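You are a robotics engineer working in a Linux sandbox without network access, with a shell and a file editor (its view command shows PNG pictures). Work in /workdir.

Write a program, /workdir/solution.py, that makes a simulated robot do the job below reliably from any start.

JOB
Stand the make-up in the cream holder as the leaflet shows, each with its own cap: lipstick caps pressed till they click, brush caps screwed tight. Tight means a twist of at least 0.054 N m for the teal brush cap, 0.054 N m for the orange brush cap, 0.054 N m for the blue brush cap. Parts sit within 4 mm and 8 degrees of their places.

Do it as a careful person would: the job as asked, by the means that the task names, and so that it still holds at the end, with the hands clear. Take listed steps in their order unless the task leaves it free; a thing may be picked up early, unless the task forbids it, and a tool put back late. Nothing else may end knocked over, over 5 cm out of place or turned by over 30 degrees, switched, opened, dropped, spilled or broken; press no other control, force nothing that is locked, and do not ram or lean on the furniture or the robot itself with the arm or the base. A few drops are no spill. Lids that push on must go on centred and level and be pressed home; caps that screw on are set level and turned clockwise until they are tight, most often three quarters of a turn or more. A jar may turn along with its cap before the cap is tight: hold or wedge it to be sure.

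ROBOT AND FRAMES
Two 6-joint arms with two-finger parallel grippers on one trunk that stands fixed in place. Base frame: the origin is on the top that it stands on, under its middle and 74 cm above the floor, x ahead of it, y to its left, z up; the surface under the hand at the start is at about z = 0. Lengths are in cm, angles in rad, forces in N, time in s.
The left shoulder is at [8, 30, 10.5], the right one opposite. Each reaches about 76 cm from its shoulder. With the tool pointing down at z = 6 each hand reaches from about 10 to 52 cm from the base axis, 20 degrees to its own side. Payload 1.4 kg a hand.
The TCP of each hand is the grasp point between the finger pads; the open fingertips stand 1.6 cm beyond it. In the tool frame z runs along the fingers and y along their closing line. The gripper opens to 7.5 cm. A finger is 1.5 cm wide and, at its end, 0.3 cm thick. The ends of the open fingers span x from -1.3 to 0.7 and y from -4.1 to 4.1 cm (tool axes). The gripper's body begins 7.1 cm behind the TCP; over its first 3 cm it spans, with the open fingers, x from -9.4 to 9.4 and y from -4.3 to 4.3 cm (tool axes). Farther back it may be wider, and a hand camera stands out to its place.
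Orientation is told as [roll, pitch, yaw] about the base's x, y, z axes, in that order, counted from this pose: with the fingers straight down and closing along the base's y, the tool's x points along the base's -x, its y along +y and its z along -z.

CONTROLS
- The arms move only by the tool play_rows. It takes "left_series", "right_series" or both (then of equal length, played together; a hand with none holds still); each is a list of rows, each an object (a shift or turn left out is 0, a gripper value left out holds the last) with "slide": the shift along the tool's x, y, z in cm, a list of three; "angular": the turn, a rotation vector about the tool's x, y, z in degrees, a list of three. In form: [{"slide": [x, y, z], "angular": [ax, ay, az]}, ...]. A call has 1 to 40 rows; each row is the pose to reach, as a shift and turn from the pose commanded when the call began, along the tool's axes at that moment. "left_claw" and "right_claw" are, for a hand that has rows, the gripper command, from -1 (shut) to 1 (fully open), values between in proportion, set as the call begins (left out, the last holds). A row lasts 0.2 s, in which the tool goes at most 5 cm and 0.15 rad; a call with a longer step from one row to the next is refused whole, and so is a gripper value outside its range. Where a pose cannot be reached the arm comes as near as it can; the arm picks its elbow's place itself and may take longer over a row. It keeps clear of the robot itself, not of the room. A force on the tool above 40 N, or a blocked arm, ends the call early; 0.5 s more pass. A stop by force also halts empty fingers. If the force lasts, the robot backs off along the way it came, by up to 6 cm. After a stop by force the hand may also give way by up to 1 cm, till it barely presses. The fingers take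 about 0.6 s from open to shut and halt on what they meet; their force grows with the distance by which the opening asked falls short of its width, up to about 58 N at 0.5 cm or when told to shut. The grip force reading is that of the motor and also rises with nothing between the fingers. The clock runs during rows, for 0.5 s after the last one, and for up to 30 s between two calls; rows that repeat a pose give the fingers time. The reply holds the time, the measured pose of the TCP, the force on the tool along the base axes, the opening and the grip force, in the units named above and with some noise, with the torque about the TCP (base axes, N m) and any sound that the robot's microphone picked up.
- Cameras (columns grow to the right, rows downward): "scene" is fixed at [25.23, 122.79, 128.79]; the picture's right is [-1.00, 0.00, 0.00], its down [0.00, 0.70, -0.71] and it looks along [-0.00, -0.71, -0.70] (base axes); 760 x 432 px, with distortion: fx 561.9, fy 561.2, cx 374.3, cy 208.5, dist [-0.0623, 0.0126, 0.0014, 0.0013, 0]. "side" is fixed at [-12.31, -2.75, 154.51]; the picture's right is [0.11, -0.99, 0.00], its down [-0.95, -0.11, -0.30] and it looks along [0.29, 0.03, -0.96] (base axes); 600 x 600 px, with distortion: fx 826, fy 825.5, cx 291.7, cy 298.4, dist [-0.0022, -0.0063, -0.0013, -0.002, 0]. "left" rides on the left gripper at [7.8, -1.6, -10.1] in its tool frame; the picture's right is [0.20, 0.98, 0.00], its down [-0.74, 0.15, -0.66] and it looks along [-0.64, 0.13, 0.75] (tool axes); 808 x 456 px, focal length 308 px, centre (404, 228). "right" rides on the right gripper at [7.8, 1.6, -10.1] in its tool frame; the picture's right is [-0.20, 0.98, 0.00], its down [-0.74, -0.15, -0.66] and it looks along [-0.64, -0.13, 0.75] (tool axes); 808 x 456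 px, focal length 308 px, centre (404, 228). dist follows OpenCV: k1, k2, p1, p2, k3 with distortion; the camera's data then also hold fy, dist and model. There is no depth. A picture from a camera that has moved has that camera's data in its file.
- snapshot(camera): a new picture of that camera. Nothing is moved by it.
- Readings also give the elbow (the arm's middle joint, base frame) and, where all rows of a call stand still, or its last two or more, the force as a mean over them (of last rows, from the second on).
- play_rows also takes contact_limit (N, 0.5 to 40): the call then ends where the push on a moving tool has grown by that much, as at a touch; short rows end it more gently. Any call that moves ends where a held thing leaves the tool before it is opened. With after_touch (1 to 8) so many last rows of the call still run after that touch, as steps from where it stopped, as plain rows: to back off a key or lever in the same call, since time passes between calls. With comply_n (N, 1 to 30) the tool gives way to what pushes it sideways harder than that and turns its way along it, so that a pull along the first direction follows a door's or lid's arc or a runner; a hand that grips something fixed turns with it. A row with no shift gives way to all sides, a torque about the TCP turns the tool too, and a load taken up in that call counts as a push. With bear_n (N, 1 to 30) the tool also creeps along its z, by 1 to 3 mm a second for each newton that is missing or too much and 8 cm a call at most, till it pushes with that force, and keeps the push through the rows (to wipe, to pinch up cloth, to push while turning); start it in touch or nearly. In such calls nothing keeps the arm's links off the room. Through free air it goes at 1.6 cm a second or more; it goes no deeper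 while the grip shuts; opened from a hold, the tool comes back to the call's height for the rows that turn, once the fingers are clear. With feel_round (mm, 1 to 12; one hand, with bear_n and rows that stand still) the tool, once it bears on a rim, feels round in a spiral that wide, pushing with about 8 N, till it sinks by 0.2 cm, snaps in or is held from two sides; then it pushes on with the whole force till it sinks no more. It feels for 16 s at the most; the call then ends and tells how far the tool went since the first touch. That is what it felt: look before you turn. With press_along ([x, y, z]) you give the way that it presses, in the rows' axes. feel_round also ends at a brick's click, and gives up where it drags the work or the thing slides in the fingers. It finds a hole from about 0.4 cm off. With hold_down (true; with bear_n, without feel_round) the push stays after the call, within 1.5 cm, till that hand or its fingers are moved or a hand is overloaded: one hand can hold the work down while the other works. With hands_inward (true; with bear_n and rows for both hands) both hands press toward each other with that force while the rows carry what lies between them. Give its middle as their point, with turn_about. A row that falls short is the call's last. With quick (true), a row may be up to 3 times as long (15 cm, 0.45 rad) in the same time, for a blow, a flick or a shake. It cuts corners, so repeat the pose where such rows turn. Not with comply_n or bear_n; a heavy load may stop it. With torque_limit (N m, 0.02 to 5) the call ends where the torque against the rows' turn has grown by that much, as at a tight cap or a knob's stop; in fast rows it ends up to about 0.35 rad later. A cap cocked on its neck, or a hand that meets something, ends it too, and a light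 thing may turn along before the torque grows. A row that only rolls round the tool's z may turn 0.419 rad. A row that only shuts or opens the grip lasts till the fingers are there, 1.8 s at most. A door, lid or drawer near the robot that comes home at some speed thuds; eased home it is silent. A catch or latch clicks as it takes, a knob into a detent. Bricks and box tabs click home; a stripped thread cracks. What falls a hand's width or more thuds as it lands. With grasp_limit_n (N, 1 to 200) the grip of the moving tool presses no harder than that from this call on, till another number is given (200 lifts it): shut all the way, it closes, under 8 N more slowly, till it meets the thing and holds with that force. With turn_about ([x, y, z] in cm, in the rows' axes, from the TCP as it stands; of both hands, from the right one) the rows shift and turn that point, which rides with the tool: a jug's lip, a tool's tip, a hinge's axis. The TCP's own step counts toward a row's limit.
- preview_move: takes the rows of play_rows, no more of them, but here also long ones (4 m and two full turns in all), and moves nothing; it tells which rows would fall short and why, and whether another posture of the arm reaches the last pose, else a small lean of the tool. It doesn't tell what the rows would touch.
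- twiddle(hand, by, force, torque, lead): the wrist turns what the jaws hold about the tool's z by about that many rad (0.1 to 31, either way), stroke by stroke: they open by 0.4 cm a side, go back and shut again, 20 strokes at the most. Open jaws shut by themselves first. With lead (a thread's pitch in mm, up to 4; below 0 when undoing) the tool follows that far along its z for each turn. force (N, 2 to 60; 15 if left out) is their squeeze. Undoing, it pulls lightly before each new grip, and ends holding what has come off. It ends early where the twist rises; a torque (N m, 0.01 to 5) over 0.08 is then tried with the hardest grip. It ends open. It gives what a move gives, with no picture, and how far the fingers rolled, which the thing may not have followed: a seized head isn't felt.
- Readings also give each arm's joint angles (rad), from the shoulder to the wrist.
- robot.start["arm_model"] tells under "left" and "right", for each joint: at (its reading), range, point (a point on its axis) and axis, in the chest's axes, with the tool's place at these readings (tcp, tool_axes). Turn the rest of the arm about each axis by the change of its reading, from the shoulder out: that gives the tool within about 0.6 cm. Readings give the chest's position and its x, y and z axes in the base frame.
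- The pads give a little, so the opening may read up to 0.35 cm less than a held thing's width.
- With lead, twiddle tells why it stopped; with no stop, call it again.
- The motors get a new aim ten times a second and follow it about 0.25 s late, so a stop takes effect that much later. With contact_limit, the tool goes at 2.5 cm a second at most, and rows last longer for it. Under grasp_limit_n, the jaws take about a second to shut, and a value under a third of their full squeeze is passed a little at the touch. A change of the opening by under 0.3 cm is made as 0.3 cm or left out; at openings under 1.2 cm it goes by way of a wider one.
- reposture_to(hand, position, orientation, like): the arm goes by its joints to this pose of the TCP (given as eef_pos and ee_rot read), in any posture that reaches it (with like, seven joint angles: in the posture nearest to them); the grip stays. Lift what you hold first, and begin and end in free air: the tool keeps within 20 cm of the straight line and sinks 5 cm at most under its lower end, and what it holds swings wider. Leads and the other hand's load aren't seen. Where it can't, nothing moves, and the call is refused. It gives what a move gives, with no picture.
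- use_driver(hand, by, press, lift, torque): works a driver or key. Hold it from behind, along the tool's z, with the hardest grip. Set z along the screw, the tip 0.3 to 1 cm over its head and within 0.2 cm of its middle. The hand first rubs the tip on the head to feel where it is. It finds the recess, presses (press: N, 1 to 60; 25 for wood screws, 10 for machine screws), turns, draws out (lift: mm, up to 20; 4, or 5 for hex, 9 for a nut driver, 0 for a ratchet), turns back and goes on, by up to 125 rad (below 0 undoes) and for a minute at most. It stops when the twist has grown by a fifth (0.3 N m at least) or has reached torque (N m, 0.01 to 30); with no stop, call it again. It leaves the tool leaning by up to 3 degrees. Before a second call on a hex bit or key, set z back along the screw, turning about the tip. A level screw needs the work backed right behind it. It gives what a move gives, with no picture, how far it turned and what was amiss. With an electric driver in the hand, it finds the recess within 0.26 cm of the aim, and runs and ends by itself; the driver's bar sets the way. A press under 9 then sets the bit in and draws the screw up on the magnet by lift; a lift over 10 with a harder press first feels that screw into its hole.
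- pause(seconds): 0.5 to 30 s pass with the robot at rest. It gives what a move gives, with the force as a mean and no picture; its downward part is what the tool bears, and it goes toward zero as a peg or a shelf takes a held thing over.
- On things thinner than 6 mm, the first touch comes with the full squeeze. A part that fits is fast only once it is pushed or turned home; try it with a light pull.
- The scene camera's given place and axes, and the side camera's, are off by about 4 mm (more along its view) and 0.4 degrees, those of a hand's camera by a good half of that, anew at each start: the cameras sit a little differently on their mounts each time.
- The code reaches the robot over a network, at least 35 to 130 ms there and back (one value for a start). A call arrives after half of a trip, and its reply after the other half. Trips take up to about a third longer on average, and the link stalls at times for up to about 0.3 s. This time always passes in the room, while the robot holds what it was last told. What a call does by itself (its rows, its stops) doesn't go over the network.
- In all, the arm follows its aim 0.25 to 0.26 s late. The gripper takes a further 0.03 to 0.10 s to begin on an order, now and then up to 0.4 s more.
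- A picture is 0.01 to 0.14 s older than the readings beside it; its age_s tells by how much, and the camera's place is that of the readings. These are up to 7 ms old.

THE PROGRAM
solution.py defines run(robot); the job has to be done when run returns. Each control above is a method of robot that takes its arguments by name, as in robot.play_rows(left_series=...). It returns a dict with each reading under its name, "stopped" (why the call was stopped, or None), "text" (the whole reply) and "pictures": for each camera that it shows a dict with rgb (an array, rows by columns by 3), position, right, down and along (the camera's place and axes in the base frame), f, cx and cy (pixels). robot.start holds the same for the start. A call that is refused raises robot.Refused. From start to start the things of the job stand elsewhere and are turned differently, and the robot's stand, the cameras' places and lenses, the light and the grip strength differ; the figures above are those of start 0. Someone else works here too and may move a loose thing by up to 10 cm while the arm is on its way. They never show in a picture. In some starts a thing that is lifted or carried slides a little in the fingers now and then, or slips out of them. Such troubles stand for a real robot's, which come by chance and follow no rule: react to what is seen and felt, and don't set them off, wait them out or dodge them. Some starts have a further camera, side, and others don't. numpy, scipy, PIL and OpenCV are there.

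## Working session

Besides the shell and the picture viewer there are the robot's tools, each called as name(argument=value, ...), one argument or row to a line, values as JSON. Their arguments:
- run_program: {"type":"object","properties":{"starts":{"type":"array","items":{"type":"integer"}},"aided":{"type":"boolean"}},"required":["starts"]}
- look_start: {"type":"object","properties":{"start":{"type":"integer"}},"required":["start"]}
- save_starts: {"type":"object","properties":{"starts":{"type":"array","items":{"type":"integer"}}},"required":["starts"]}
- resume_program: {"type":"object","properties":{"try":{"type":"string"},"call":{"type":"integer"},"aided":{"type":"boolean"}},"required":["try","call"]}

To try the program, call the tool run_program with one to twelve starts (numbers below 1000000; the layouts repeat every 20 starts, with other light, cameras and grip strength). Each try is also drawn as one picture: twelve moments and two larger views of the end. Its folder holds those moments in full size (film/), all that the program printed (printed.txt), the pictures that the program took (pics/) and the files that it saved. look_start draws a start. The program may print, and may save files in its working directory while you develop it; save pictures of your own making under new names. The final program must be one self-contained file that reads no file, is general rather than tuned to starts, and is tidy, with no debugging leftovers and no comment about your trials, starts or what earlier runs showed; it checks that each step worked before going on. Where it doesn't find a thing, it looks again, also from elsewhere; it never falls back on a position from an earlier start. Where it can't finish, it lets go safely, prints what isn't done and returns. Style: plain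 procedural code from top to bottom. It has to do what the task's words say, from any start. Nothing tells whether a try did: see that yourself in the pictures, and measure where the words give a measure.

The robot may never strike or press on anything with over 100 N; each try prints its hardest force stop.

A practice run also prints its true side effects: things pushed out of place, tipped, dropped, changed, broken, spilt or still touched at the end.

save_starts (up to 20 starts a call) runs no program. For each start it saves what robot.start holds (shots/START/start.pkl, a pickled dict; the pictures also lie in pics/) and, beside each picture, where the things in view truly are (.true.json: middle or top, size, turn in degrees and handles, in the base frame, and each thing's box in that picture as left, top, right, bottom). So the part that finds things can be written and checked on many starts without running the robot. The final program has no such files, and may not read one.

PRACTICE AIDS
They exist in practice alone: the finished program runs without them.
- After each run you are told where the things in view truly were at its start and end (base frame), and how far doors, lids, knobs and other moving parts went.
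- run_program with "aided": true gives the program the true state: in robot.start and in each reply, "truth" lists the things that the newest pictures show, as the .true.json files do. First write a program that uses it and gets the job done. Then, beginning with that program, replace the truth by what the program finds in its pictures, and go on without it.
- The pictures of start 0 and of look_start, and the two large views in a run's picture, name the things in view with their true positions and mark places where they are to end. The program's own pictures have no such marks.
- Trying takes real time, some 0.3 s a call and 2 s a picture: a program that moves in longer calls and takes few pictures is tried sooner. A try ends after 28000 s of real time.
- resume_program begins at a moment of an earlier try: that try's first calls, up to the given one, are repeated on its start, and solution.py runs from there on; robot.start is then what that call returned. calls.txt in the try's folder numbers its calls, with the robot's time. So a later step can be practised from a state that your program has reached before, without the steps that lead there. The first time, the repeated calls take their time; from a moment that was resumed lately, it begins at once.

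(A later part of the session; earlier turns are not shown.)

View /workdir/runs/013_start0/film.png

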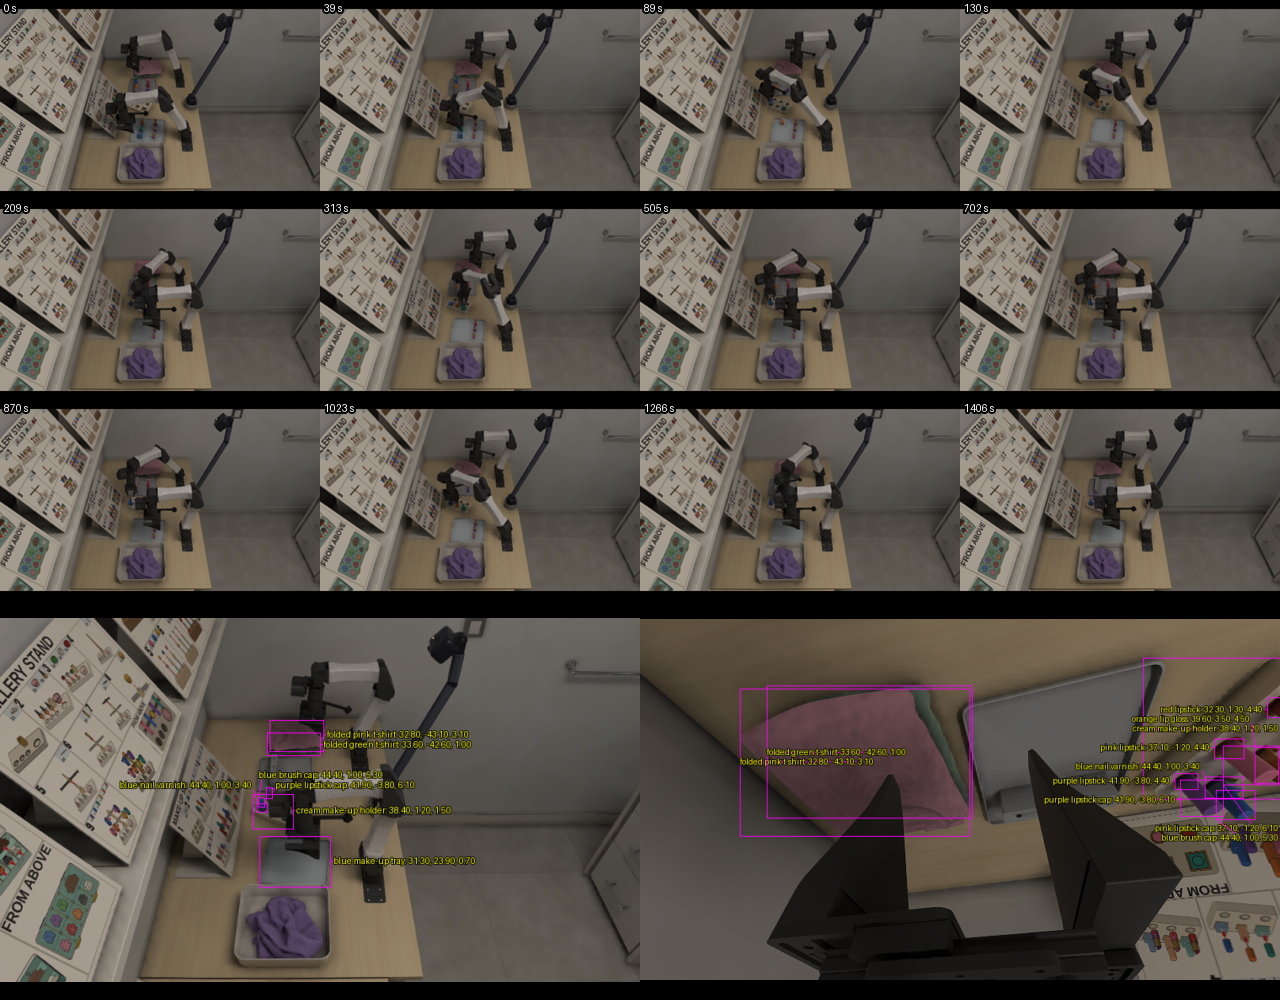

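```bash
cd /workdir && for s in 0 19; do echo == $s; grep -E "stroke|turned" runs/013_start$s/notes.txt | cut -c1-120 | head -32; done; python rp.py 013_start7 141 143 146 148 187 189 | tail -1
```

```text
== 0
[156] stroke left [120.   0.  21. -99.]
[165] turned 119 119 False F[0.7, -1.0, 1.1] M[-0.01, -0.02, 0.06] w1.78 g17.0
[172] turned 120 239 False F[-0.5, -1.1, 0.8] M[0.01, 0.09, 0.04] w1.76 g17.2
[179] turned 119 358 False F[0.4, -1.4, 3.9] M[0.06, 0.12, 0.03] w1.75 g17.9
[186] turned 120 478 False F[0.6, -1.4, 3.0] M[0.01, -0.02, 0.05] w1.75 g16.3
[193] turned 102 579 True F[-1.3, 0.5, 0.0] M[-0.01, -0.03, -0.01] w1.76 g17.8
[200] turned 118 697 False F[-2.9, 0.9, 2.0] M[-0.05, 0.03, 0.28] w1.75 g17.4
[207] turned 119 817 False F[-2.5, 0.1, 0.9] M[-0.09, 0.05, 0.25] w1.73 g17.8
[214] turned 13 832 True F[-0.1, 0.1, -0.4] M[0.0, 0.0, 0.02] w1.75 g17.5
[245] stroke right [ 72.  24.  98. -22.]
[255] turned 120 120 False F[-5.8, -5.6, -0.5] M[0.02, -0.03, 0.03] w1.8 g16.4
[264] turned 120 240 False F[-2.0, -4.3, 0.1] M[0.01, -0.03, 0.04] w1.76 g17.0
[271] turned 120 360 False F[6.1, 3.9, 2.0] M[-0.01, 0.07, 0.04] w1.76 g17.5
[278] turned 120 480 False F[-1.4, -4.3, -1.7] M[0.04, -0.05, 0.05] w1.78 g17.7
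[285] turned 120 600 False F[-3.9, -4.6, 0.8] M[-0.05, 0.03, 0.15] w1.75 g15.1
[290] turned 119 719 False F[-7.3, -5.3, -0.1] M[0.01, -0.03, 0.13] w1.67 g15.2
[295] turned 118 838 False F[-1.8, -1.8, 0.2] M[-0.04, 0.06, 0.16] w1.73 g16.6
[300] turned 119 957 False F[1.4, 1.7, 1.0] M[0.0, 0.02, 0.18] w1.75 g16.2
[305] turned 119 1075 False F[-6.3, -4.7, -0.7] M[0.02, -0.06, 0.15] w1.73 g16.7
[312] turned 119 1194 False F[-3.1, -2.9, -0.1] M[0.0, 0.05, 0.15] w1.75 g15.9
[319] stroke right [ 72.  24.  98. -22.]
[331] turned 118 118 False F[0.9, 0.6, 0.0] M[-0.01, 0.06, 0.14] w1.75 g17.6
[336] turned 119 237 False F[3.6, 4.3, 2.3] M[-0.01, 0.0, 0.12] w1.73 g16.8
[341] turned 118 355 False F[-1.8, -1.8, 0.0] M[-0.04, 0.03, 0.15] w1.73 g17.4
[346] turned 118 473 False F[4.4, 3.8, 2.3] M[0.06, 0.05, 0.15] w1.75 g15.7
[351] turned 119 592 False F[-3.7, -2.9, 1.2] M[0.01, 0.05, 0.14] w1.75 g15.9
[356] turned 119 711 False F[2.1, 1.3, 0.0] M[0.01, 0.0, 0.22] w1.75 g17.1
[361] turned 118 830 False F[1.0, 1.2, 1.9] M[-0.08, 0.03, 0.1] w1.71 g16.5
[366] turned 119 949 False F[-0.1, 0.5, 1.6] M[0.04, 0.0, 0.12] w1.73 g17.1
[371] turned 119 1067 False F[-4.1, -5.2, -0.1] M[0.1, 0.03, 0.14] w1.76 g16.7
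[380] turned 119 1187 False F[3.8, 2.4, 3.0] M[-0.05, 0.06, 0.17] w1.73 g16.2
[387] stroke right [ 72.  24.  98. -22.]
== 19
[140] stroke left [120.   0.  32. -88.]
[149] turned 119 119 False F[5.1, -3.8, 2.9] M[-0.03, 0.03, 0.01] w1.8 g16.3
[154] turned 118 238 False F[1.9, -1.7, 1.7] M[0.03, 0.04, 0.03] w1.8 g15.7
[163] turned 119 357 False F[1.1, -1.2, 4.2] M[0.02, 0.03, 0.04] w1.75 g15.7
[170] turned 120 477 False F[-4.4, 2.0, 0.5] M[-0.02, -0.1, 0.07] w1.78 g16.3
[177] turned 68 544 True F[0.5, 0.3, -0.2] M[0.0, 0.01, 0.03] w1.75 g16.0
[186] turned 120 664 False F[-3.2, -0.3, 2.2] M[-0.06, 0.02, 0.03] w1.42 g15.7
[191] turned 98 763 True F[0.1, 0.2, -0.5] M[-0.05, -0.02, 0.01] w0.0 g0.1
[200] turned 110 873 True F[-1.9, 0.1, 0.0] M[0.02, 0.03, -0.08] w1.75 g17.5
[205] turned 4 888 True F[0.5, -0.8, 2.6] M[0.04, 0.01, 0.04] w1.78 g15.8
[236] stroke right [112.   4. 105. -15.]
[248] turned 119 119 False F[-4.6, -5.3, 0.8] M[0.04, -0.06, 0.04] w1.78 g15.6
[255] turned 120 240 False F[1.8, 1.1, 1.6] M[-0.03, -0.04, 0.03] w1.75 g15.7
[264] turned 120 360 False F[3.8, 2.9, 2.5] M[-0.07, 0.06, 0.06] w1.78 g15.7
[273] turned 120 479 False F[2.5, 1.1, 2.6] M[-0.02, 0.05, 0.01] w1.75 g16.3
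[282] turned 118 598 False F[0.6, -0.1, 1.7] M[0.0, -0.03, 0.26] w1.75 g16.3
[291] turned 94 692 True F[0.1, -0.1, -0.6] M[0.0, -0.06, 0.02] w0.0 g0.0
[300] turned 111 803 True F[-0.2, -0.1, 0.2] M[0.05, -0.03, 0.02] w0.0 g0.0
[309] turned 113 916 True F[-0.4, -0.1, -1.0] M[-0.01, 0.01, -0.02] w0.0 g0.2
[316] turned 58 973 True F[-1.0, 0.1, 0.1] M[0.01, 0.02, 0.03] w1.73 g17.2
[325] turned 120 1093 False F[1.5, -1.8, 0.8] M[-0.05, 0.0, 0.09] w1.54 g15.7
[332] stroke right [112.   4. 105. -15.]
[342] turned 120 120 True F[0.1, -0.1, 0.2] M[-0.01, -0.02, -0.01] w0.0 g25.5
[347] turned 111 231 True F[-0.9, 0.1, -0.6] M[-0.03, -0.06, 0.01] w0.0 g7.7
[356] turned 119 350 False F[-5.0, -5.0, -0.7] M[0.05, -0.11, 0.17] w1.75 g16.2
[365] turned 105 455 True F[-2.3, -2.6, -1.8] M[-0.01, -0.02, -0.03] w0.0 g23.9
[374] turned 4 470 True F[-4.5, -2.7, 0.4] M[0.01, -0.04, -0.02] w1.75 g15.8
[408] stroke left [112.   4.  25. -95.]
[417] turned 120 120 False F[-2.6, 1.4, 0.0] M[-0.07, 0.0, 0.01] w1.78 g16.1
[424] turned 119 239 False F[-0.1, -0.3, 2.5] M[0.04, 0.05, -0.01] w1.78 g16.0
[431] turned 119 359 False F[1.3, -0.5, 4.0] M[-0.01, 0.04, 0.02] w1.78 g16.0
[438] turned 121 479 False F[-2.9, 2.2, 0.0] M[-0.04, -0.02, 0.01] w1.75 g16.0
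blue brush cap: it is not in its seat
```

View /workdir/v/a.png

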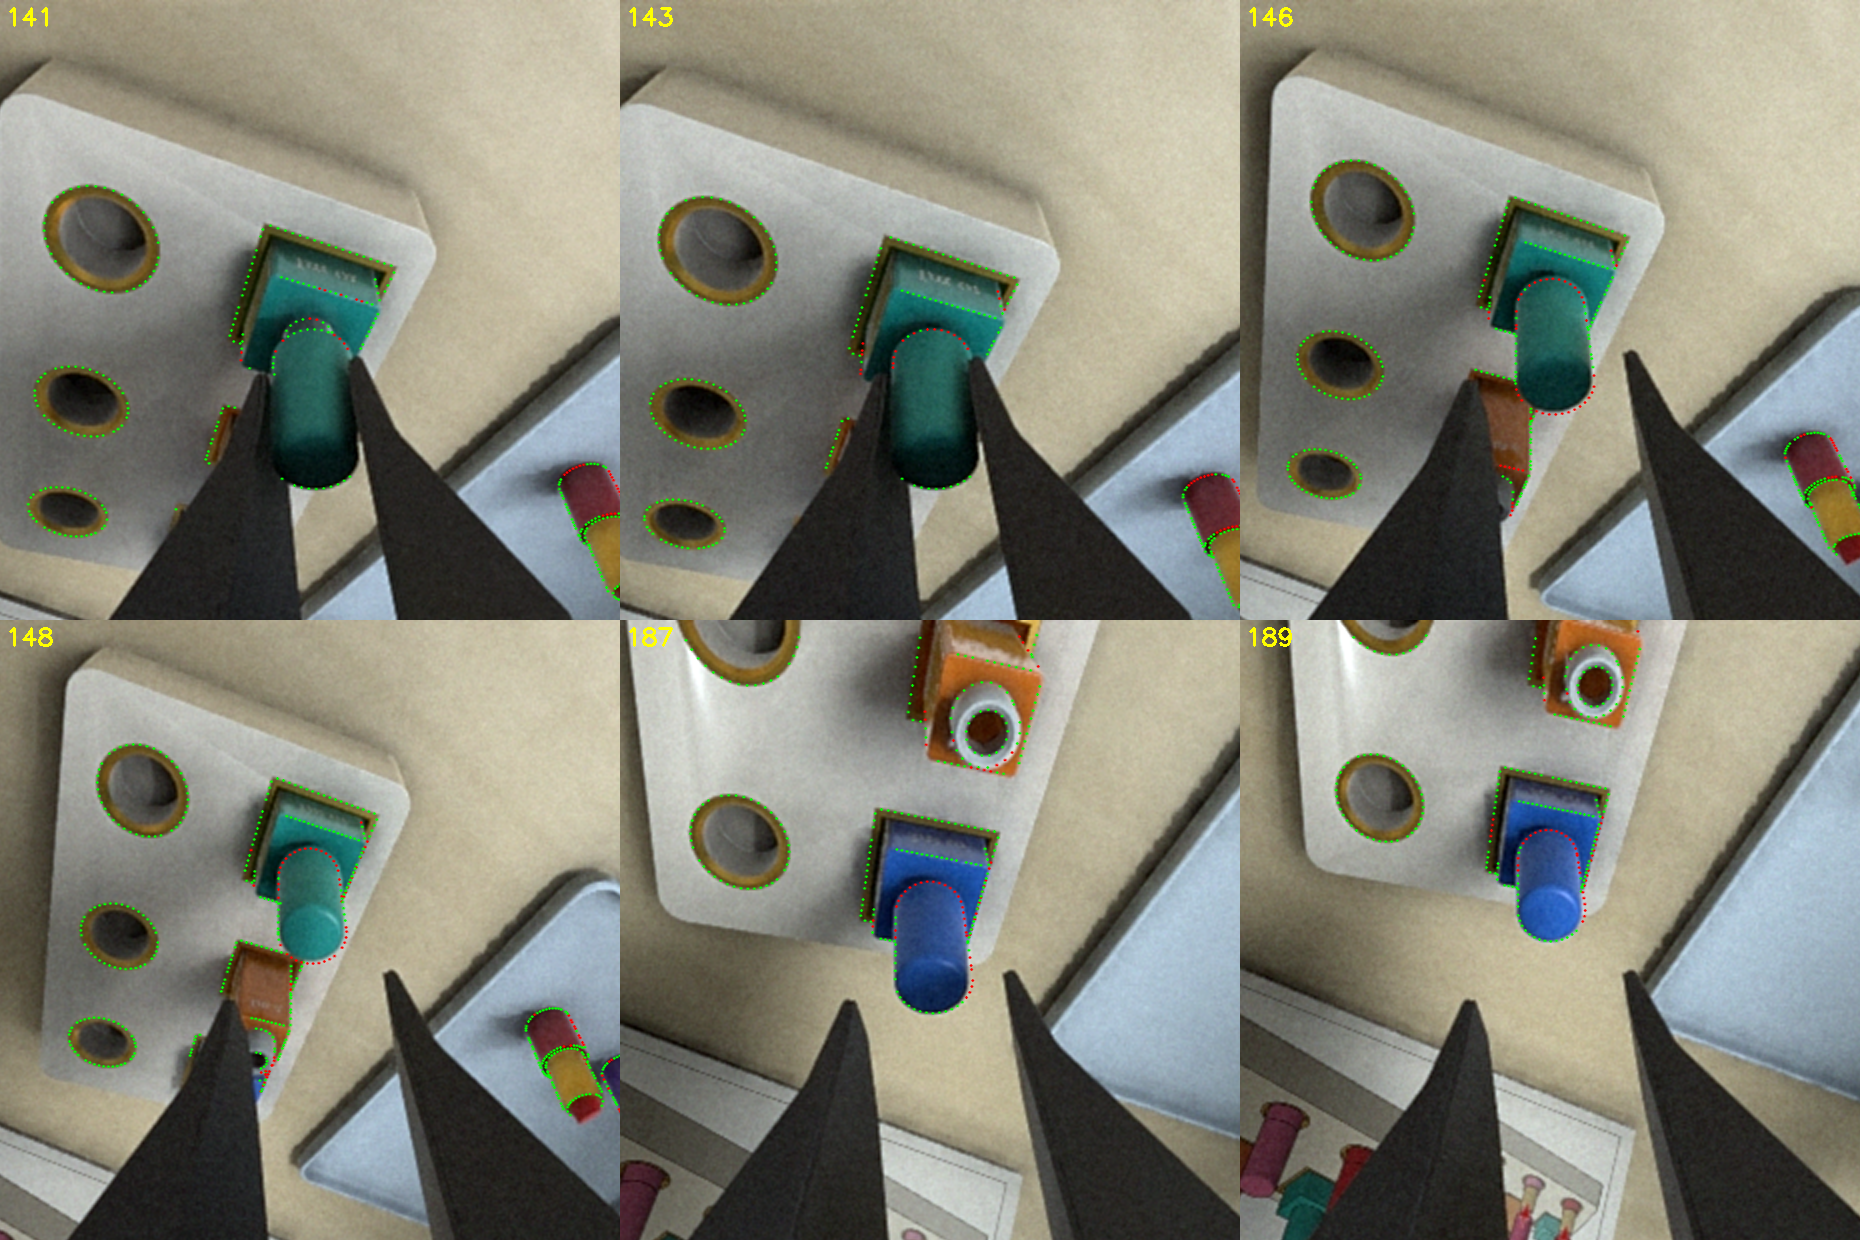

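```bash
cd /workdir && for s in 0 19 7; do echo == $s; grep -E "grasp|regrip|lowered -0.[3-7]|touch|eased|press" runs/013_start$s/notes.txt | sed -e 's/M\[.*//' | awk '{ if ($2=="grasp") printf "\n%s %s %s ", $3,$4,$5; else if ($2=="press") last=$0; else if ($2=="eased") printf " | %s | %s", last, $0; else {$1=""; printf "%s", $0} }' | sed -e 's/\(0\.[0-9][0-9]\)[0-9]*/\1/g' | cut -c1-250; echo; done; sed -n '/grasp orange bottle/,/seated/p' runs/013_start0/notes.txt | grep -v "look" | cut -c1-130
```

```text
== 0

teal bottle [  regrip 0.78 [-0.1 -0.03 -0.07] lowered -0.6 [ 0.14 0.1 -0.08] lean 1.5 F[0.8, -1.4, 2.7]
blue bottle [  regrip 0.80 [-0.1 -0. -0.09] lowered -0.7 [ 0.25 0.01 -0.19] lean 0.9 F[-0.8, 1.3, -0.5]
orange bottle [  regrip 0.80 [-0.02 -0.01 -0.1 ] touch [0.16 0.17 1.65] lean 4.2 touch [-0.28 0.01 1.62] lean 0.9 lowered -0.7 [ 0.18 0.05 -0.21] lean 0.6 F[2.0, -0.8, 1.8]
teal brush cap  regrip 1.0 [-0.09 0.01 -0.3 ] lowered -0.7 [-0.01 -0.03 0. ] lean 0.9 F[3.1, 4.5, 3.7]
blue brush cap  regrip 1.0 [-0.08 0. -0.29] lowered -0.7 [-0.06 -0.04 0.07] lean 2.0 F[-0.3, 0.1, 3.2]
orange brush cap  regrip 1.0 [-0.08 0.01 0.12] lowered -0.7 [-0.03 -0.1 0.05] lean 1.0 F[1.6, 1.4, 5.5]
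red lipstick [  regrip 0.94 [-0.05 -0.03 0.14] lowered -0.57 [ 0.1 -0.01 -0.09] lean 0.3 F[0.4, -0.5, 1.9]
pink lipstick [  regrip 0.91 [-0.05 -0.03 -0.01] lowered -0.7 [0.02 0. 0.04] lean 0.5 F[-1.3, 1.1, 2.0]
purple lipstick [  regrip 0.92 [-0.11 0.01 0.33] lowered -0.7 [0.01 0.03 0.08] lean 0.3 F[1.2, -1.0, 3.2]
red lipstick cap  regrip 0.97 [-0.22 -0.02 -0. ] lowered -0.39 [-0.01 0. -0.11] lean 0.2 F[0.8, 0.6, 2.1] | [609] press [-2.03 -1.87 21.95] [-0.02 -0.04 -0.34] True | [610] eased F[-0.9, -1.1, 0.5] 
pink lipstick cap  regrip 1.0 [-0.18 -0.02 -0.02] lowered -0.7 [-0. -0.03 -0.16] lean 0.7 F[-1.7, -1.9, 1.7] | [645] press [-2.13 -2.16 21.84] [-0.16 -0.06 -0.34] True | [646] eased F[-1.7, -1.0, 0.7] 
purple lipstick cap  regrip 0.97 [-0.12 -0.01 -0.11] lowered -0.7 [-0.17 -0.25 -0.18] lean 2.8 F[0.8, 0.0, 3.3] | [680] press [-3.23 -2.2  16.05] [-0.07 -0.19 -0.28] True | [681] eased F[-0.5, -0.8, 1.5] 

== 19

teal bottle [  regrip 0.87 [-0.02 -0.02 -0.29] lowered -0.54 [ 0.07 0.08 -0.1 ] lean 0.5 F[1.8, -1.2, 4.5]
blue bottle [  regrip 0.85 [-0.07 -0.01 -0.29] lowered -0.57 [-0.03 0.2 -0.19] lean 1.4 F[5.8, -3.3, 1.9]
orange bottle [0.1  regrip 0.86 [-0.13 0.01 -0.19] lowered -0.7 [-0.01 0.02 -0.14] lean 0.7 F[3.1, -2.6, 2.3]
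teal brush cap  regrip 1.0 [-0.13 -0.02 -0.09] lowered -0.7 [ 0.18 -0.07 0.15] lean 2.9 F[0.0, -1.3, 2.0]
blue brush cap  regrip 1.0 [-0.02 0.01 -0.37] lowered -0.7 [ 0.06 -0.08 0.09] lean 1.2 F[2.1, 1.4, 3.5]
orange brush cap  regrip 0.91 [-0.17 0. -0.2 ] lowered -0.7 [ 0.1 -0.05 0.07] lean 2.1 F[1.4, 1.7, 1.8]
red lipstick [  regrip 0.97 [ 0.01 -0.03 0.08] lowered -0.35 [ 0.03 0.14 -0.1 ] lean 0.5 F[0.3, -0.9, 3.2]
pink lipstick [  regrip 0.94 [-0.12 -0.01 0.24] lowered -0.7 [ 0.07 0.11 -0. ] lean 0.4 F[0.8, 0.4, 6.4]
purple lipstick [  regrip 0.93 [-0.06 0.02 -0.1 ] lowered -0.59 [-0.03 0.01 0.19] lean 0.5 F[-2.0, 2.3, 2.9]
red lipstick cap  regrip 0.75 [-0.09 -0. -0. ] lowered -0.56 [ 0.06 -0. -0.29] lean 0.3 F[-1.4, -3.9, 0.0] | [644] press [-3.1  -4.47 16.56] [-0.2  -0.06 -0.68] True | [645] eased F[-1.1, -1.5, 0.1] 
pink lipstick cap  regrip 0.91 [-0.03 -0. 0.05] lowered -0.7 [-0.01 0.01 -0.12] lean 0.4 F[2.5, 2.8, 5.4] | [687] press [-1.81 -2.19 16.36] [-0.17  0.04 -0.41] True | [688] eased F[-2.2, -3.1, 0.2] 
purple lipstick cap  regrip 1.0 [-0.08 0.04 -0.19] lowered -0.7 [ 0.02 -0.06 -0.1 ] lean 1.8 F[2.3, 2.7, 5.3] | [726] press [-0.46 -0.09 18.49] [-0.19  0.03 -0.42] True | [727] eased F[-0.3, -2.0, 0.5] 

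== 7

teal bottle [  regrip 0.75 [0. 0.09 0.35] lowered -0.53 [ 0.06 -0.26 -0.15] lean 0.9 F[0.1, -0.7, -0.4]
blue bottle [  regrip 0.68 [-0.17 0.08 -0.08] lowered -0.56 [ 0.08 -0.24 -0.1 ] lean 1.2 F[1.2, 0.0, 0.1]
orange bottle [0.3  regrip 0.67 [-0.09 0.01 -0.06] lowered -0.63 [ 0.03 -0.02 -0.1 ] lean 0.3 F[1.5, -1.7, 4.8]
teal brush cap  regrip 1.0 [-0.09 -0.03 -0.06] lowered -0.7 [-0.04 0.03 -0.03] lean 1.2 F[0.8, 1.8, 7.3]
blue brush cap  regrip 0.96 [-0.12 -0.02 -0.15] lowered -0.7 [ 0.01 0.02 -0.04] lean 1.2 F[2.0, 2.6, 5.6]
blue brush cap 
orange brush cap  regrip 0.96 [-0.06 0. -0.35] lowered -0.68 [-0.37 -0.08 0.05] lean 7.3 F[1.1, 0.8, 4.6]
red lipstick [  regrip 0.76 [-0.15 0.01 -0. ] lowered -0.48 [ 0.04 -0.24 -0.15] lean 0.7 F[1.6, -1.1, 3.4]
pink lipstick [  regrip 0.82 [-0.14 -0.03 0.37] lowered -0.49 [ 0.07 -0.25 -0.15] lean 0.8 F[3.0, -4.8, 2.4]
purple lipstick [  regrip 0.59 [-0.2 0.02 0.16] lowered -0.7 [ 0.09 -0.2 -0.08] lean 1.0 F[1.4, -1.7, 2.6]
red lipstick cap  regrip 0.91 [ 0.03 -0.02 0.05] lowered -0.51 [-0.03 0. -0.15] lean 0.4 F[-0.5, -1.1, 3.2] | [394] press [ 1.09  0.5  15.16] [-0.01  0.   -0.19] True | [395] eased F[0.2, -0.2, 3.3] 
pink lipstick cap  regrip 1.0 [-0.29 -0.04 -0.09] lowered -0.7 [-0.05 0.04 -0.21] lean 0.5 F[0.5, 0.7, 6.7] | [428] press [ 1.39  1.17 10.34] [ 0.   -0.03 -0.16] True | [429] eased F[-0.2, -1.1, 4.0] 
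purple lipstick cap  regrip 0.88 [-0.1 0.01 -0.06] lowered -0.47 [-0. 0.02 -0.16] lean 1.4 F[0.2, 1.1, 2.6] | [464] press [-0.79 -0.18 18.75] [-0.03 -0.07 -0.32] True | [465] eased F[-1.7, -1.7, 0.5] 

[77] grasp orange bottle [ 0.1 -4.7  4. ]
[81] steer [ 0.05  0.04 -0.2 ] 0.6
[83] steer [ 0.02  0.1  -0.31] 0.6
[84] grip F[-0.2, 0.3, 0.7] M[0.02, 0.03, -0.01] w1.85 g16.4
[85] regrip 0.8020833333333334 [-0.02 -0.01 -0.1 ]
[91] steer [-0.12 -0.21 -0.09] 0.7
[93] steer [0.22 0.06 0.15] 0.5
[95] steer [ 0.07  0.18 -0.09] 0.1
[97] steer [-0.02 -0.11  0.19] 0.2
[99] lowered 0.81 [-0.07  0.11  1.47] lean 0.4 F[1.2, -1.8, 4.7] M[0.02, -0.02, -0.01] w1.85 g16.5
[100] touch [0.16 0.17 1.65] lean 4.2
[102] steer [-0.09  0.43  0.4 ] 0.8
[104] steer [ 0.05 -0.3   0.53] 0.8
[106] steer [-0.24  0.31 -0.31] 0.7
[108] steer [ 0.18 -0.17 -0.03] 0.4
[110] steer [-0.08  0.   -0.17] 0.4
[112] lowered 1.17 [-0.17  0.07  1.59] lean 0.3 F[0.1, -0.9, 2.5] M[0.04, 0.02, -0.02] w1.85 g16.4
[114] lowered -0.01 [-0.17  0.07  1.61] lean 0.7 F[1.8, -0.4, 8.9] M[0.13, 0.06, 0.01] w1.85 g17.1
[115] touch [-0.28  0.01  1.62] lean 0.9
[117] steer [ 0.38 -0.21  1.01] 1.7
[119] steer [-0.46  0.25  0.97] 0.4
[121] steer [0.02 0.06 0.25] 1.4
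[123] lowered 0.75 [0.13 0.02 0.47] lean 0.7 F[1.0, -0.8, -0.6] M[0.03, 0.02, 0.03] w1.85 g16.9
[125] lowered -0.7 [ 0.18  0.05 -0.21] lean 0.6 F[2.0, -0.8, 1.8] M[0.02, 0.02, -0.01] w1.85 g16.4
[128] seated 0.8604651162790697 [ 0.    0.03 -0.04] lean 0.3
```

```bash
cd /workdir && ls && wc -l src/*.py && cat src/1_model.py
```

```text
build.py
colstat.py
core.py
dbg.py
dev.py
ed.py
kin.py
obs.pkl
off.py
pics
rp.py
runs
shots
solution.py
src
start0
t1.py
t10.py
t11.py
t12.py
t13.py
t14.py
t15.py
t16.py
t17.py
t18.py
t19.py
t2.py
t20.py
t3.py
t4.py
t5.py
t6.py
t7.py
t8.py
t9.py
util.py
v
vis0.py
x1.py
x2.py
  411 src/1_model.py
  361 src/2_see.py
  156 src/3_move.py
  377 src/4_job.py
 1305 total
"""Stand the make-up in the holder as the leaflet shows and close each piece with its own cap.

Units are cm, rad and N, and poses are 4 x 4 matrices. The arms' readings are off by degrees, so
one filter estimates the joints' offsets, the camera mounts and the poses of all things by fitting
their outlines to the pictures of the hand cameras. Every move is aimed with that estimate.
"""
from types import SimpleNamespace

import cv2
import numpy as np
from scipy.spatial import ConvexHull

DEG = np.pi / 180
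X_AXIS, Y_AXIS, UP = np.eye(3)
HANDS = ('left', 'right')

# The leaflet: each colour's socket, seen from above with the square sockets at the back.
BOTTLES = {'teal': (-5.4, 2.7), 'blue': (5.4, 2.7), 'orange': (0.0, 2.7)}
LIPSTICKS = {'red': (-5.4, -2.7), 'pink': (0.0, -2.7), 'purple': (5.4, -2.7)}

# The kit's colours in log-chroma space: range of hue in degrees, and usual saturation.
COLOURS = {'teal': (-178, -137, 1.0), 'blue': (-137, -102, 1.0), 'purple': (-102, -45, 0.7),
           'pink': (-40, 13, 0.5), 'red': (13, 44, 1.0), 'orange': (44, 72, 1.0), 'gold': (68, 95, 0.8)}

HOLDER_TOP = 3.0
SOCKET_FLOOR = 1.2
TRAY_FLOOR = 0.4
RACK_TOP = 5.0

# Corners of a finger in the tool frame, y counted outward from its pad.
FINGER = np.array([[0.564, 0, 1.436], [0.51, 0.27, 1.59], [0.525, 0.744, -1.128],
                   [0.521, 2.86, -6.184], [-0.246, 0, 1.849], [-1.802, 0, 0.234],
                   [-5.39, 0.238, -3.798]])
PINCH = np.array([-0.1, 0.0, 1.3])
JOINTS = [0, 1, 3, 4, 5, 6]
BASE_PLAY = 0.14 * DEG
EDGE_NOISE = 0.7
EDGE_BIAS = 0.4
TWIST = 0.08

job = SimpleNamespace()


class Trouble(Exception):
    """A step didn't work out."""


# ---------------------------------------------------------------- geometry

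def unit(v):
    return v / (np.linalg.norm(v, axis=-1, keepdims=True) + 1e-12)


def pose(shift=(0, 0, 0), turn=(0, 0, 0)):
    T = np.eye(4)
    T[:3, :3] = cv2.Rodrigues(np.array(turn, float))[0]
    T[:3, 3] = shift
    return T


def inverse(T):
    back = np.eye(4)
    back[:3, :3] = T[:3, :3].T
    back[:3, 3] = -T[:3, 3] @ T[:3, :3]
    return back


def apply(T, points):
    return np.asarray(points, float) @ T[:3, :3].T + T[:3, 3]


def difference(A, B):
    """Shift and turn, along the base axes, that take pose A to pose B."""
    return np.r_[B[:3, 3] - A[:3, 3], cv2.Rodrigues(B[:3, :3] @ A[:3, :3].T)[0].ravel()]


def moved(T, step):
    """Pose T after a shift and a turn about its own origin, along the base axes."""
    after = pose(turn=step[3:]) @ T
    after[:3, 3] = T[:3, 3] + step[:3]
    return after


def raised(T, height):
    return pose(height * UP) @ T


def yaw_of(T):
    return np.arctan2(T[1, 0], T[0, 0])


def lean_of(T):
    return np.arccos(np.clip(T[2, 2], -1, 1))


def wrapped(angle, period=2 * np.pi):
    return (angle + period / 2) % period - period / 2


def hull(points):
    """The faces of a convex body, as rows of outward normal and offset."""
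    return np.unique(ConvexHull(points).equations.round(5), axis=0)


def outside(faces, points):
    """How far the points lie outside a convex body."""
    return (points @ faces[:, :3].T + faces[:, 3]).max(-1)


def behind(faces, eye, points):
    """Which points a convex body hides from the eye."""
    start = faces[:, :3] @ eye + faces[:, 3]
    rate = (points - eye) @ faces[:, :3].T
    cut = -start / np.where(abs(rate) < 1e-9, 1e-9, rate)
    enter = np.where(rate < 0, cut, 0).max(1)
    return enter < np.minimum(np.where(rate >= 0, cut, 1).min(1), 1)


# ---------------------------------------------------------------- shapes

def contour(half, z, square, middle=(0, 0), gap=0.14):
    """Points on a level square or circle, and its outward normals there."""
    if square:
        hx, hy = np.broadcast_to(half, 2)
        points, normals = [], []
        for normal, out, side in ((X_AXIS, hx, hy), (Y_AXIS, hy, hx), (-X_AXIS, hx, hy), (-Y_AXIS, hy, hx)):
            along = np.linspace(0.15 - side, side - 0.15, int(2 * round(side, 1) / gap))
            points.append(normal * out + np.outer(along, np.cross(UP, normal)))
            normals.append(np.tile(normal, (len(along), 1)))
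        points, normals = np.vstack(points), np.vstack(normals)
    else:
        angle = np.linspace(0, 2 * np.pi, int(2 * np.pi * round(half, 1) / gap), endpoint=False)
        normals = np.c_[np.cos(angle), np.sin(angle), 0 * angle]
        points = normals * half
    return points + [*middle, z], normals


def prism(colour, half, low, high, square=False, bevel=0.0, ends=(0, 1), sides=True):
    """An upright box or cylinder: its convex body and the edges that show in a picture.

    An edge point is a row of place, tangent and the normals of the two faces that meet there.
    """
    edges = [np.zeros((0, 12))]
    for end in ends:
        points, normals = contour(half - bevel, (low + bevel, high - bevel)[end], square)
        lid = np.tile(UP if end else -UP, (len(points), 1))
        edges.append(np.c_[points, np.cross(UP, normals), lid, normals])
    heights = np.linspace(low + 0.2, high - 0.2, max(2, int(round(high - low, 1) / 0.17)))
    signs = [(1, 1), (1, -1), (-1, 1), (-1, -1)]
    if square:
        corners = np.array(signs) * (half - 0.04)
        for sx, sy in signs * sides:
            x, y = np.multiply((sx, sy), half - bevel)
            edges.append(np.array([[x, y, z, *UP, sx, 0, 0, 0, sy, 0] for z in heights]))
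    else:
        angle = np.arange(12) * np.pi / 6
        corners = np.c_[np.cos(angle), np.sin(angle)] * (half - 0.04)
    faces = hull([[*corner, z] for corner in corners for z in (low + 0.04, high - 0.04)])
    skin = np.vstack([contour(half + 0.1 * square, z, square, gap=0.5)[0] for z in (high, high - 0.7)])
    return SimpleNamespace(colour=colour, half=half, low=low, high=high, bevel=bevel, faces=faces, skin=skin,
                           edges=np.vstack(edges), walls=heights if sides and not square else [])


def marking(colour, half, z, square=False, middle=(0, 0), inside=1):
    """A line on a level face, as rows of place, tangent and direction towards its colour."""
    points, normals = contour(half, z, square, middle, gap=0.2 if half > 1 else 0.14)
    return colour, np.c_[points, np.cross(UP, normals), -inside * normals]


def holder_shape():
    rims = [marking('gold', 1.31 if colour == 'orange' else 1.76, HOLDER_TOP, True, at)
            for colour, at in BOTTLES.items()]
    rims += [marking('gold', 1.37, HOLDER_TOP, False, at) for at in LIPSTICKS.values()]
    block = prism(None, np.array([8.25, 5.25]), 0, HOLDER_TOP, square=True, ends=(), sides=False)
    return dict(kind='holder', parts=[block], marks=rims)


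def bottle_shape(colour):
    half, shoulder, pinch = (0.95, 5.6, 3.9) if colour == 'orange' else (1.4, 3.4, 2.6)
    return dict(kind='bottle', width=2 * half, pinch=pinch, marks=[marking('pale', 0.38, shoulder + 1, inside=-1)],
                parts=[prism(colour, half, 0, shoulder, square=True, bevel=0.11),
                       prism('pale', 0.62, shoulder, shoulder + 1, bevel=0.12)])


def lipstick_shape(colour):
    return dict(kind='lipstick', width=1.62, pinch=3.5,
                marks=[marking(None, 0.82, 2.6), marking(colour, 0.63 if colour == 'pink' else 0.7, 5.21)],
                parts=[prism(colour, 1.0, 0, 2.6, bevel=0.03), prism('gold', 0.81, 2.6, 5.2, ends=()),
                       prism(colour, 0.6, 5.2, 6.3, ends=(), sides=False)])


def lid_shape(colour):
    return dict(kind='lid', stand_off=0.2, width=2.0, pinch=2.3, marks=[], parts=[prism(colour, 1.0, 0, 4.2, bevel=0.125)])


def brush_shape(colour):
    stem = 4.3 if colour == 'orange' else 2.1
    return dict(kind='brush', stand_off=0.4, width=1.9, pinch=1.7, marks=[],
                parts=[prism(colour, 0.92, 0, 3.4, bevel=0.125),
                       prism(None, 0.2, -stem, 0, ends=(), sides=False)])


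def outline(thing, eye):
    """The lines of a thing that face the eye: rows of place, tangent and inward direction,
    and for each row the colour on its inner side (None on a crease)."""
    rows, colours = [], []
    for colour, line in thing.marks:
        rows.append(line)
        colours += [colour] * len(line)
    for part in thing.parts:
        place, tangent, first, second = np.split(part.edges, 4, axis=1)
        sight = eye - place
        facing = ((sight * first).sum(1) > 0).astype(int) + ((sight * second).sum(1) > 0)
        out = unit(np.cross(tangent, sight))
        out *= np.sign((out * (first + second)).sum(1))[:, None]
        grazing = np.minimum((unit(sight) * first).sum(1), (unit(sight) * second).sum(1)) < 0.15
        crease = (facing == 2) & ~grazing & (part.bevel < 0.12)
        place = place + part.bevel * np.where(crease[:, None], unit(first + second), out)
        keep = crease | (facing == 1)
        rows.append(np.c_[place, tangent, -out][keep])
        colours += [None if c else part.colour for c in crease[keep]]
        if len(part.walls) and np.hypot(*eye[:2]) > 1.5 * part.half:
            spread = np.arccos(part.half / np.hypot(*eye[:2]))
            for angle in np.arctan2(eye[1], eye[0]) + np.array([spread, -spread]):
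                normal = np.array([np.cos(angle), np.sin(angle), 0])
                rows.append(np.array([[*(part.half * normal + z * UP), *UP, *-normal] for z in part.walls]))
                colours += [part.colour] * len(part.walls)
    rows = np.vstack(rows)
    length = np.linalg.norm(np.cross(rows[:, 3:6], unit(eye - rows[:, :3])), axis=1)
    keep = np.diff(np.cumsum(length) // 1, prepend=-1) > 0
    return rows[keep], np.array(colours, object)[keep]


def finger_outline(opening):
    """Rows of place, tangent and inward direction on the silhouettes of both fingers."""
    rows = []
    for a, b, count, inward in ((0, 1, 3, -UP), (1, 2, 12, -Y_AXIS), (2, 3, 12, -Y_AXIS),
                                (4, 5, 12, Y_AXIS), (5, 6, 12, Y_AXIS)):
        for share in np.linspace(0.15, 0.72, count):
            place = FINGER[a] + share * (FINGER[b] - FINGER[a]) + opening / 2 * Y_AXIS
            rows.append(np.r_[place, FINGER[b] - FINGER[a], inward])
    return np.vstack([rows, rows * np.tile([1, -1, 1], 3)])


def finger_bodies(opening):
    """The corners of the convex pieces that make up the fingers and their rail."""
    tip = [[0.56, 0, 1.6], [0.52, 0.28, 1.6], [-0.3, 0, 1.8], [-0.3, 0.28, 1.8], [-1.8, 0, 0.25],
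           [-1.8, 0.4, 0.25], [0.56, 0, -1.15], [0.53, 0.75, -1.15], [-3, 0, -1.15], [-3, 0.75, -1.15]]
    root = tip[6:] + [[0.56, 0, -7], [0.53, 3.1, -6.6], [-7.5, 0, -6.2], [-7.5, 2.9, -6.2]]
    rail = np.array([[x, y, z] for x in (-9.4, 1.0) for y in (-5, 5) for z in (-6.4, -10)])
    return [(np.array(piece) + opening / 2 * Y_AXIS) * [1, side, 1]
            for piece in (tip, root) for side in (1, -1)] + [rail]


# ---------------------------------------------------------------- arms

def forward(hand, angles):
    """The tool's pose for these joint angles, and how each joint shifts and turns it."""
    arm = job.arms[hand]
    T, axes, points = np.eye(4), [], []
    for axis, point, change in zip(arm.axes, arm.points, angles - arm.zero):
        axes.append(T[:3, :3] @ axis)
        points.append(apply(T, point))
        step = pose(turn=axis * change)
        step[:3, 3] = point - step[:3, :3] @ point
        T = T @ step
    T = T @ arm.tool
    return T, np.c_[np.cross(axes, T[:3, 3] - points), axes].T


def solve(hand, target, angles):
    """Joint angles that put the tool at the target, or None where the arm is too short."""
    weight = np.array([1, 1, 1, 20, 20, 20])
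    for _ in range(20):
        T, jacobian = forward(hand, angles)
        error = difference(T, target) * weight
        if abs(error).max() < 0.003:
            return angles
        J = jacobian * weight[:, None]
        step = np.linalg.solve(J.T @ J + 0.05 * np.eye(6), J.T @ error)
        angles = angles + step / max(1, abs(step).max() / 0.5)
    return None


def take_reading(reply):
    """Keep the readings of a reply. The first joint's link trails its motor within its play."""
    job.reply = reply
    for hand, arm in job.arms.items():
        roll, pitch, yaw = reply[hand + '_ee_rot']
        read = (pose(reply[hand + '_eef_pos'], yaw * UP) @ pose(turn=pitch * Y_AXIS)
                @ pose(turn=roll * X_AXIS) @ pose(turn=np.pi * Y_AXIS))
        angles = np.array(reply[hand + '_joint angles'])[JOINTS]
        finer = solve(hand, read, angles)
        angles = angles if finer is None else finer
        arm.slack[0] = np.clip(arm.slack[0] - (angles[0] - arm.angles[0]), -BASE_PLAY, BASE_PLAY)
        arm.angles, arm.read, arm.opening = angles, read, reply[hand + '_gripper_width']


# ---------------------------------------------------------------- the estimate

def new_slot(sigma):
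    """Six more numbers in the estimate."""
    size = len(job.state)
    job.state = np.r_[job.state, np.zeros(6)]
    job.cover = np.pad(job.cover, (0, 6))
    slot = np.arange(size, size + 6)
    loosen(slot, sigma)
    return slot


def loosen(slot, sigma, pivot=0.0):
    """Add doubt to six numbers. For a thing, the turns are about a point at some height on its axis."""
    spread = np.eye(6) * sigma
    spread[:3] -= pivot * np.cross(spread[3:].T, UP).T
    job.cover[np.ix_(slot, slot)] += spread @ spread.T


def put(thing, parent, T, sigma):
    """Forget what was known of a thing: it is now at T in the parent's frame, give or take sigma."""
    thing.parent, thing.anchor = parent, T
    job.state[thing.slot] = job.cover[thing.slot] = job.cover[:, thing.slot] = 0
    loosen(thing.slot, sigma, pivot_of(thing))


def pivot_of(thing):
    return thing.pinch if thing.parent in HANDS else 0.0


def where(name, state=None):
    """The estimated true pose of a hand's tool or of a thing."""
    state = job.state if state is None else state
    if name == 'base':
        return np.eye(4)
    if name in HANDS:
        arm = job.arms[name]
        return foot(name, state) @ forward(name, arm.angles + arm.slack + state[arm.slot])[0]
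    thing = job.things[name]
    change = state[thing.slot]
    return where(thing.parent, state) @ thing.anchor @ pose(change[:3], change[3:])


def foot(hand, state):
    """How an arm stands off its given place."""
    arm = job.arms[hand]
    return moved(pose(arm.points[0]), state[arm.foot_slot]) @ pose(-arm.points[0])


def mount(hand, state=None):
    arm = job.arms[hand]
    return moved(arm.mount, (job.state if state is None else state)[arm.mount_slot])


def camera(hand, state=None):
    return where(hand, state) @ mount(hand, state)


def chain(name):
    """A thing and all that it rides on."""
    if name == 'base' or name in HANDS:
        return [name]
    return [name] + chain(job.things[name].parent)


def known():
    return [thing for thing in job.things.values() if thing.parent]


def observe(quantity, value, sigma):
    """Update the estimate with the knowledge that a quantity has this value."""
    before = quantity(job.state)
    slope = np.array([quantity(job.state + 1e-4 * step) - before for step in np.eye(len(job.state))]) / 1e-4
    gain = job.cover @ slope / (slope @ job.cover @ slope + sigma ** 2)
    job.state = job.state + gain * (value - before)
    job.cover = job.cover - np.outer(gain, slope @ job.cover)


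def set_up(robot):
    job.robot, job.state, job.cover = robot, np.zeros(0), np.zeros((0, 0))
    job.arms, job.things, job.far, job.wide = {}, {}, 47.0, 60.0
    for hand, side in zip(HANDS, (1, -1)):
        model, chest = robot.start['arm_model'][hand], np.array(robot.start['chest position'])
        tool = pose(model['tcp'] + chest)
        u, _, vt = np.linalg.svd(np.transpose(model['tool_axes']))
        tool[:3, :3] = u @ vt
        lens = pose([7.75, -1.6 * side, -10.02])
        along = unit(np.array([-0.643, 0.1333 * side, 0.7543]))
        right = unit(np.cross(UP, along)) * -1
        lens[:3, :3] = np.c_[right, np.cross(along, right), along]
        zero = np.array(model['at'])[JOINTS]
        job.arms[hand] = SimpleNamespace(
            side=side, axes=unit(np.array(model['axis'])[JOINTS]), zero=zero, tool=tool, mount=lens,
            points=np.array(model['point'])[JOINTS] + chest, limits=np.array(model['range'])[JOINTS],
            angles=zero, seen_at=zero, slack=np.zeros(6), slot=new_slot(2 * DEG),
            foot_slot=new_slot([0.4, 0.4, 0.3, DEG, DEG, 0.001]), mount_slot=new_slot([0.22] * 3 + [0.25 * DEG] * 3))
    shapes = {'holder': holder_shape()}
    for colour in BOTTLES:
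        shapes[colour + ' bottle'] = bottle_shape(colour)
        shapes[colour + ' brush cap'] = brush_shape(colour)
    for colour in LIPSTICKS:
        shapes[colour + ' lipstick'] = lipstick_shape(colour)
        shapes[colour + ' lipstick cap'] = lid_shape(colour)
    for name, shape in shapes.items():
        job.things[name] = SimpleNamespace(name=name, colour=shape['parts'][0].colour, parent=None,
                                           low=min(part.low for part in shape['parts']),
                                           high=max(part.high for part in shape['parts']),
                                           hand='right' if name.endswith('cap') else 'left', sightings=0,
                                           done=False, anchor=None, slot=new_slot(1.0), match=None, **shape)
    job.working, job.clicked = None, False
    take_reading(robot.start)
    for arm in job.arms.values():
        arm.sent = arm.read
```

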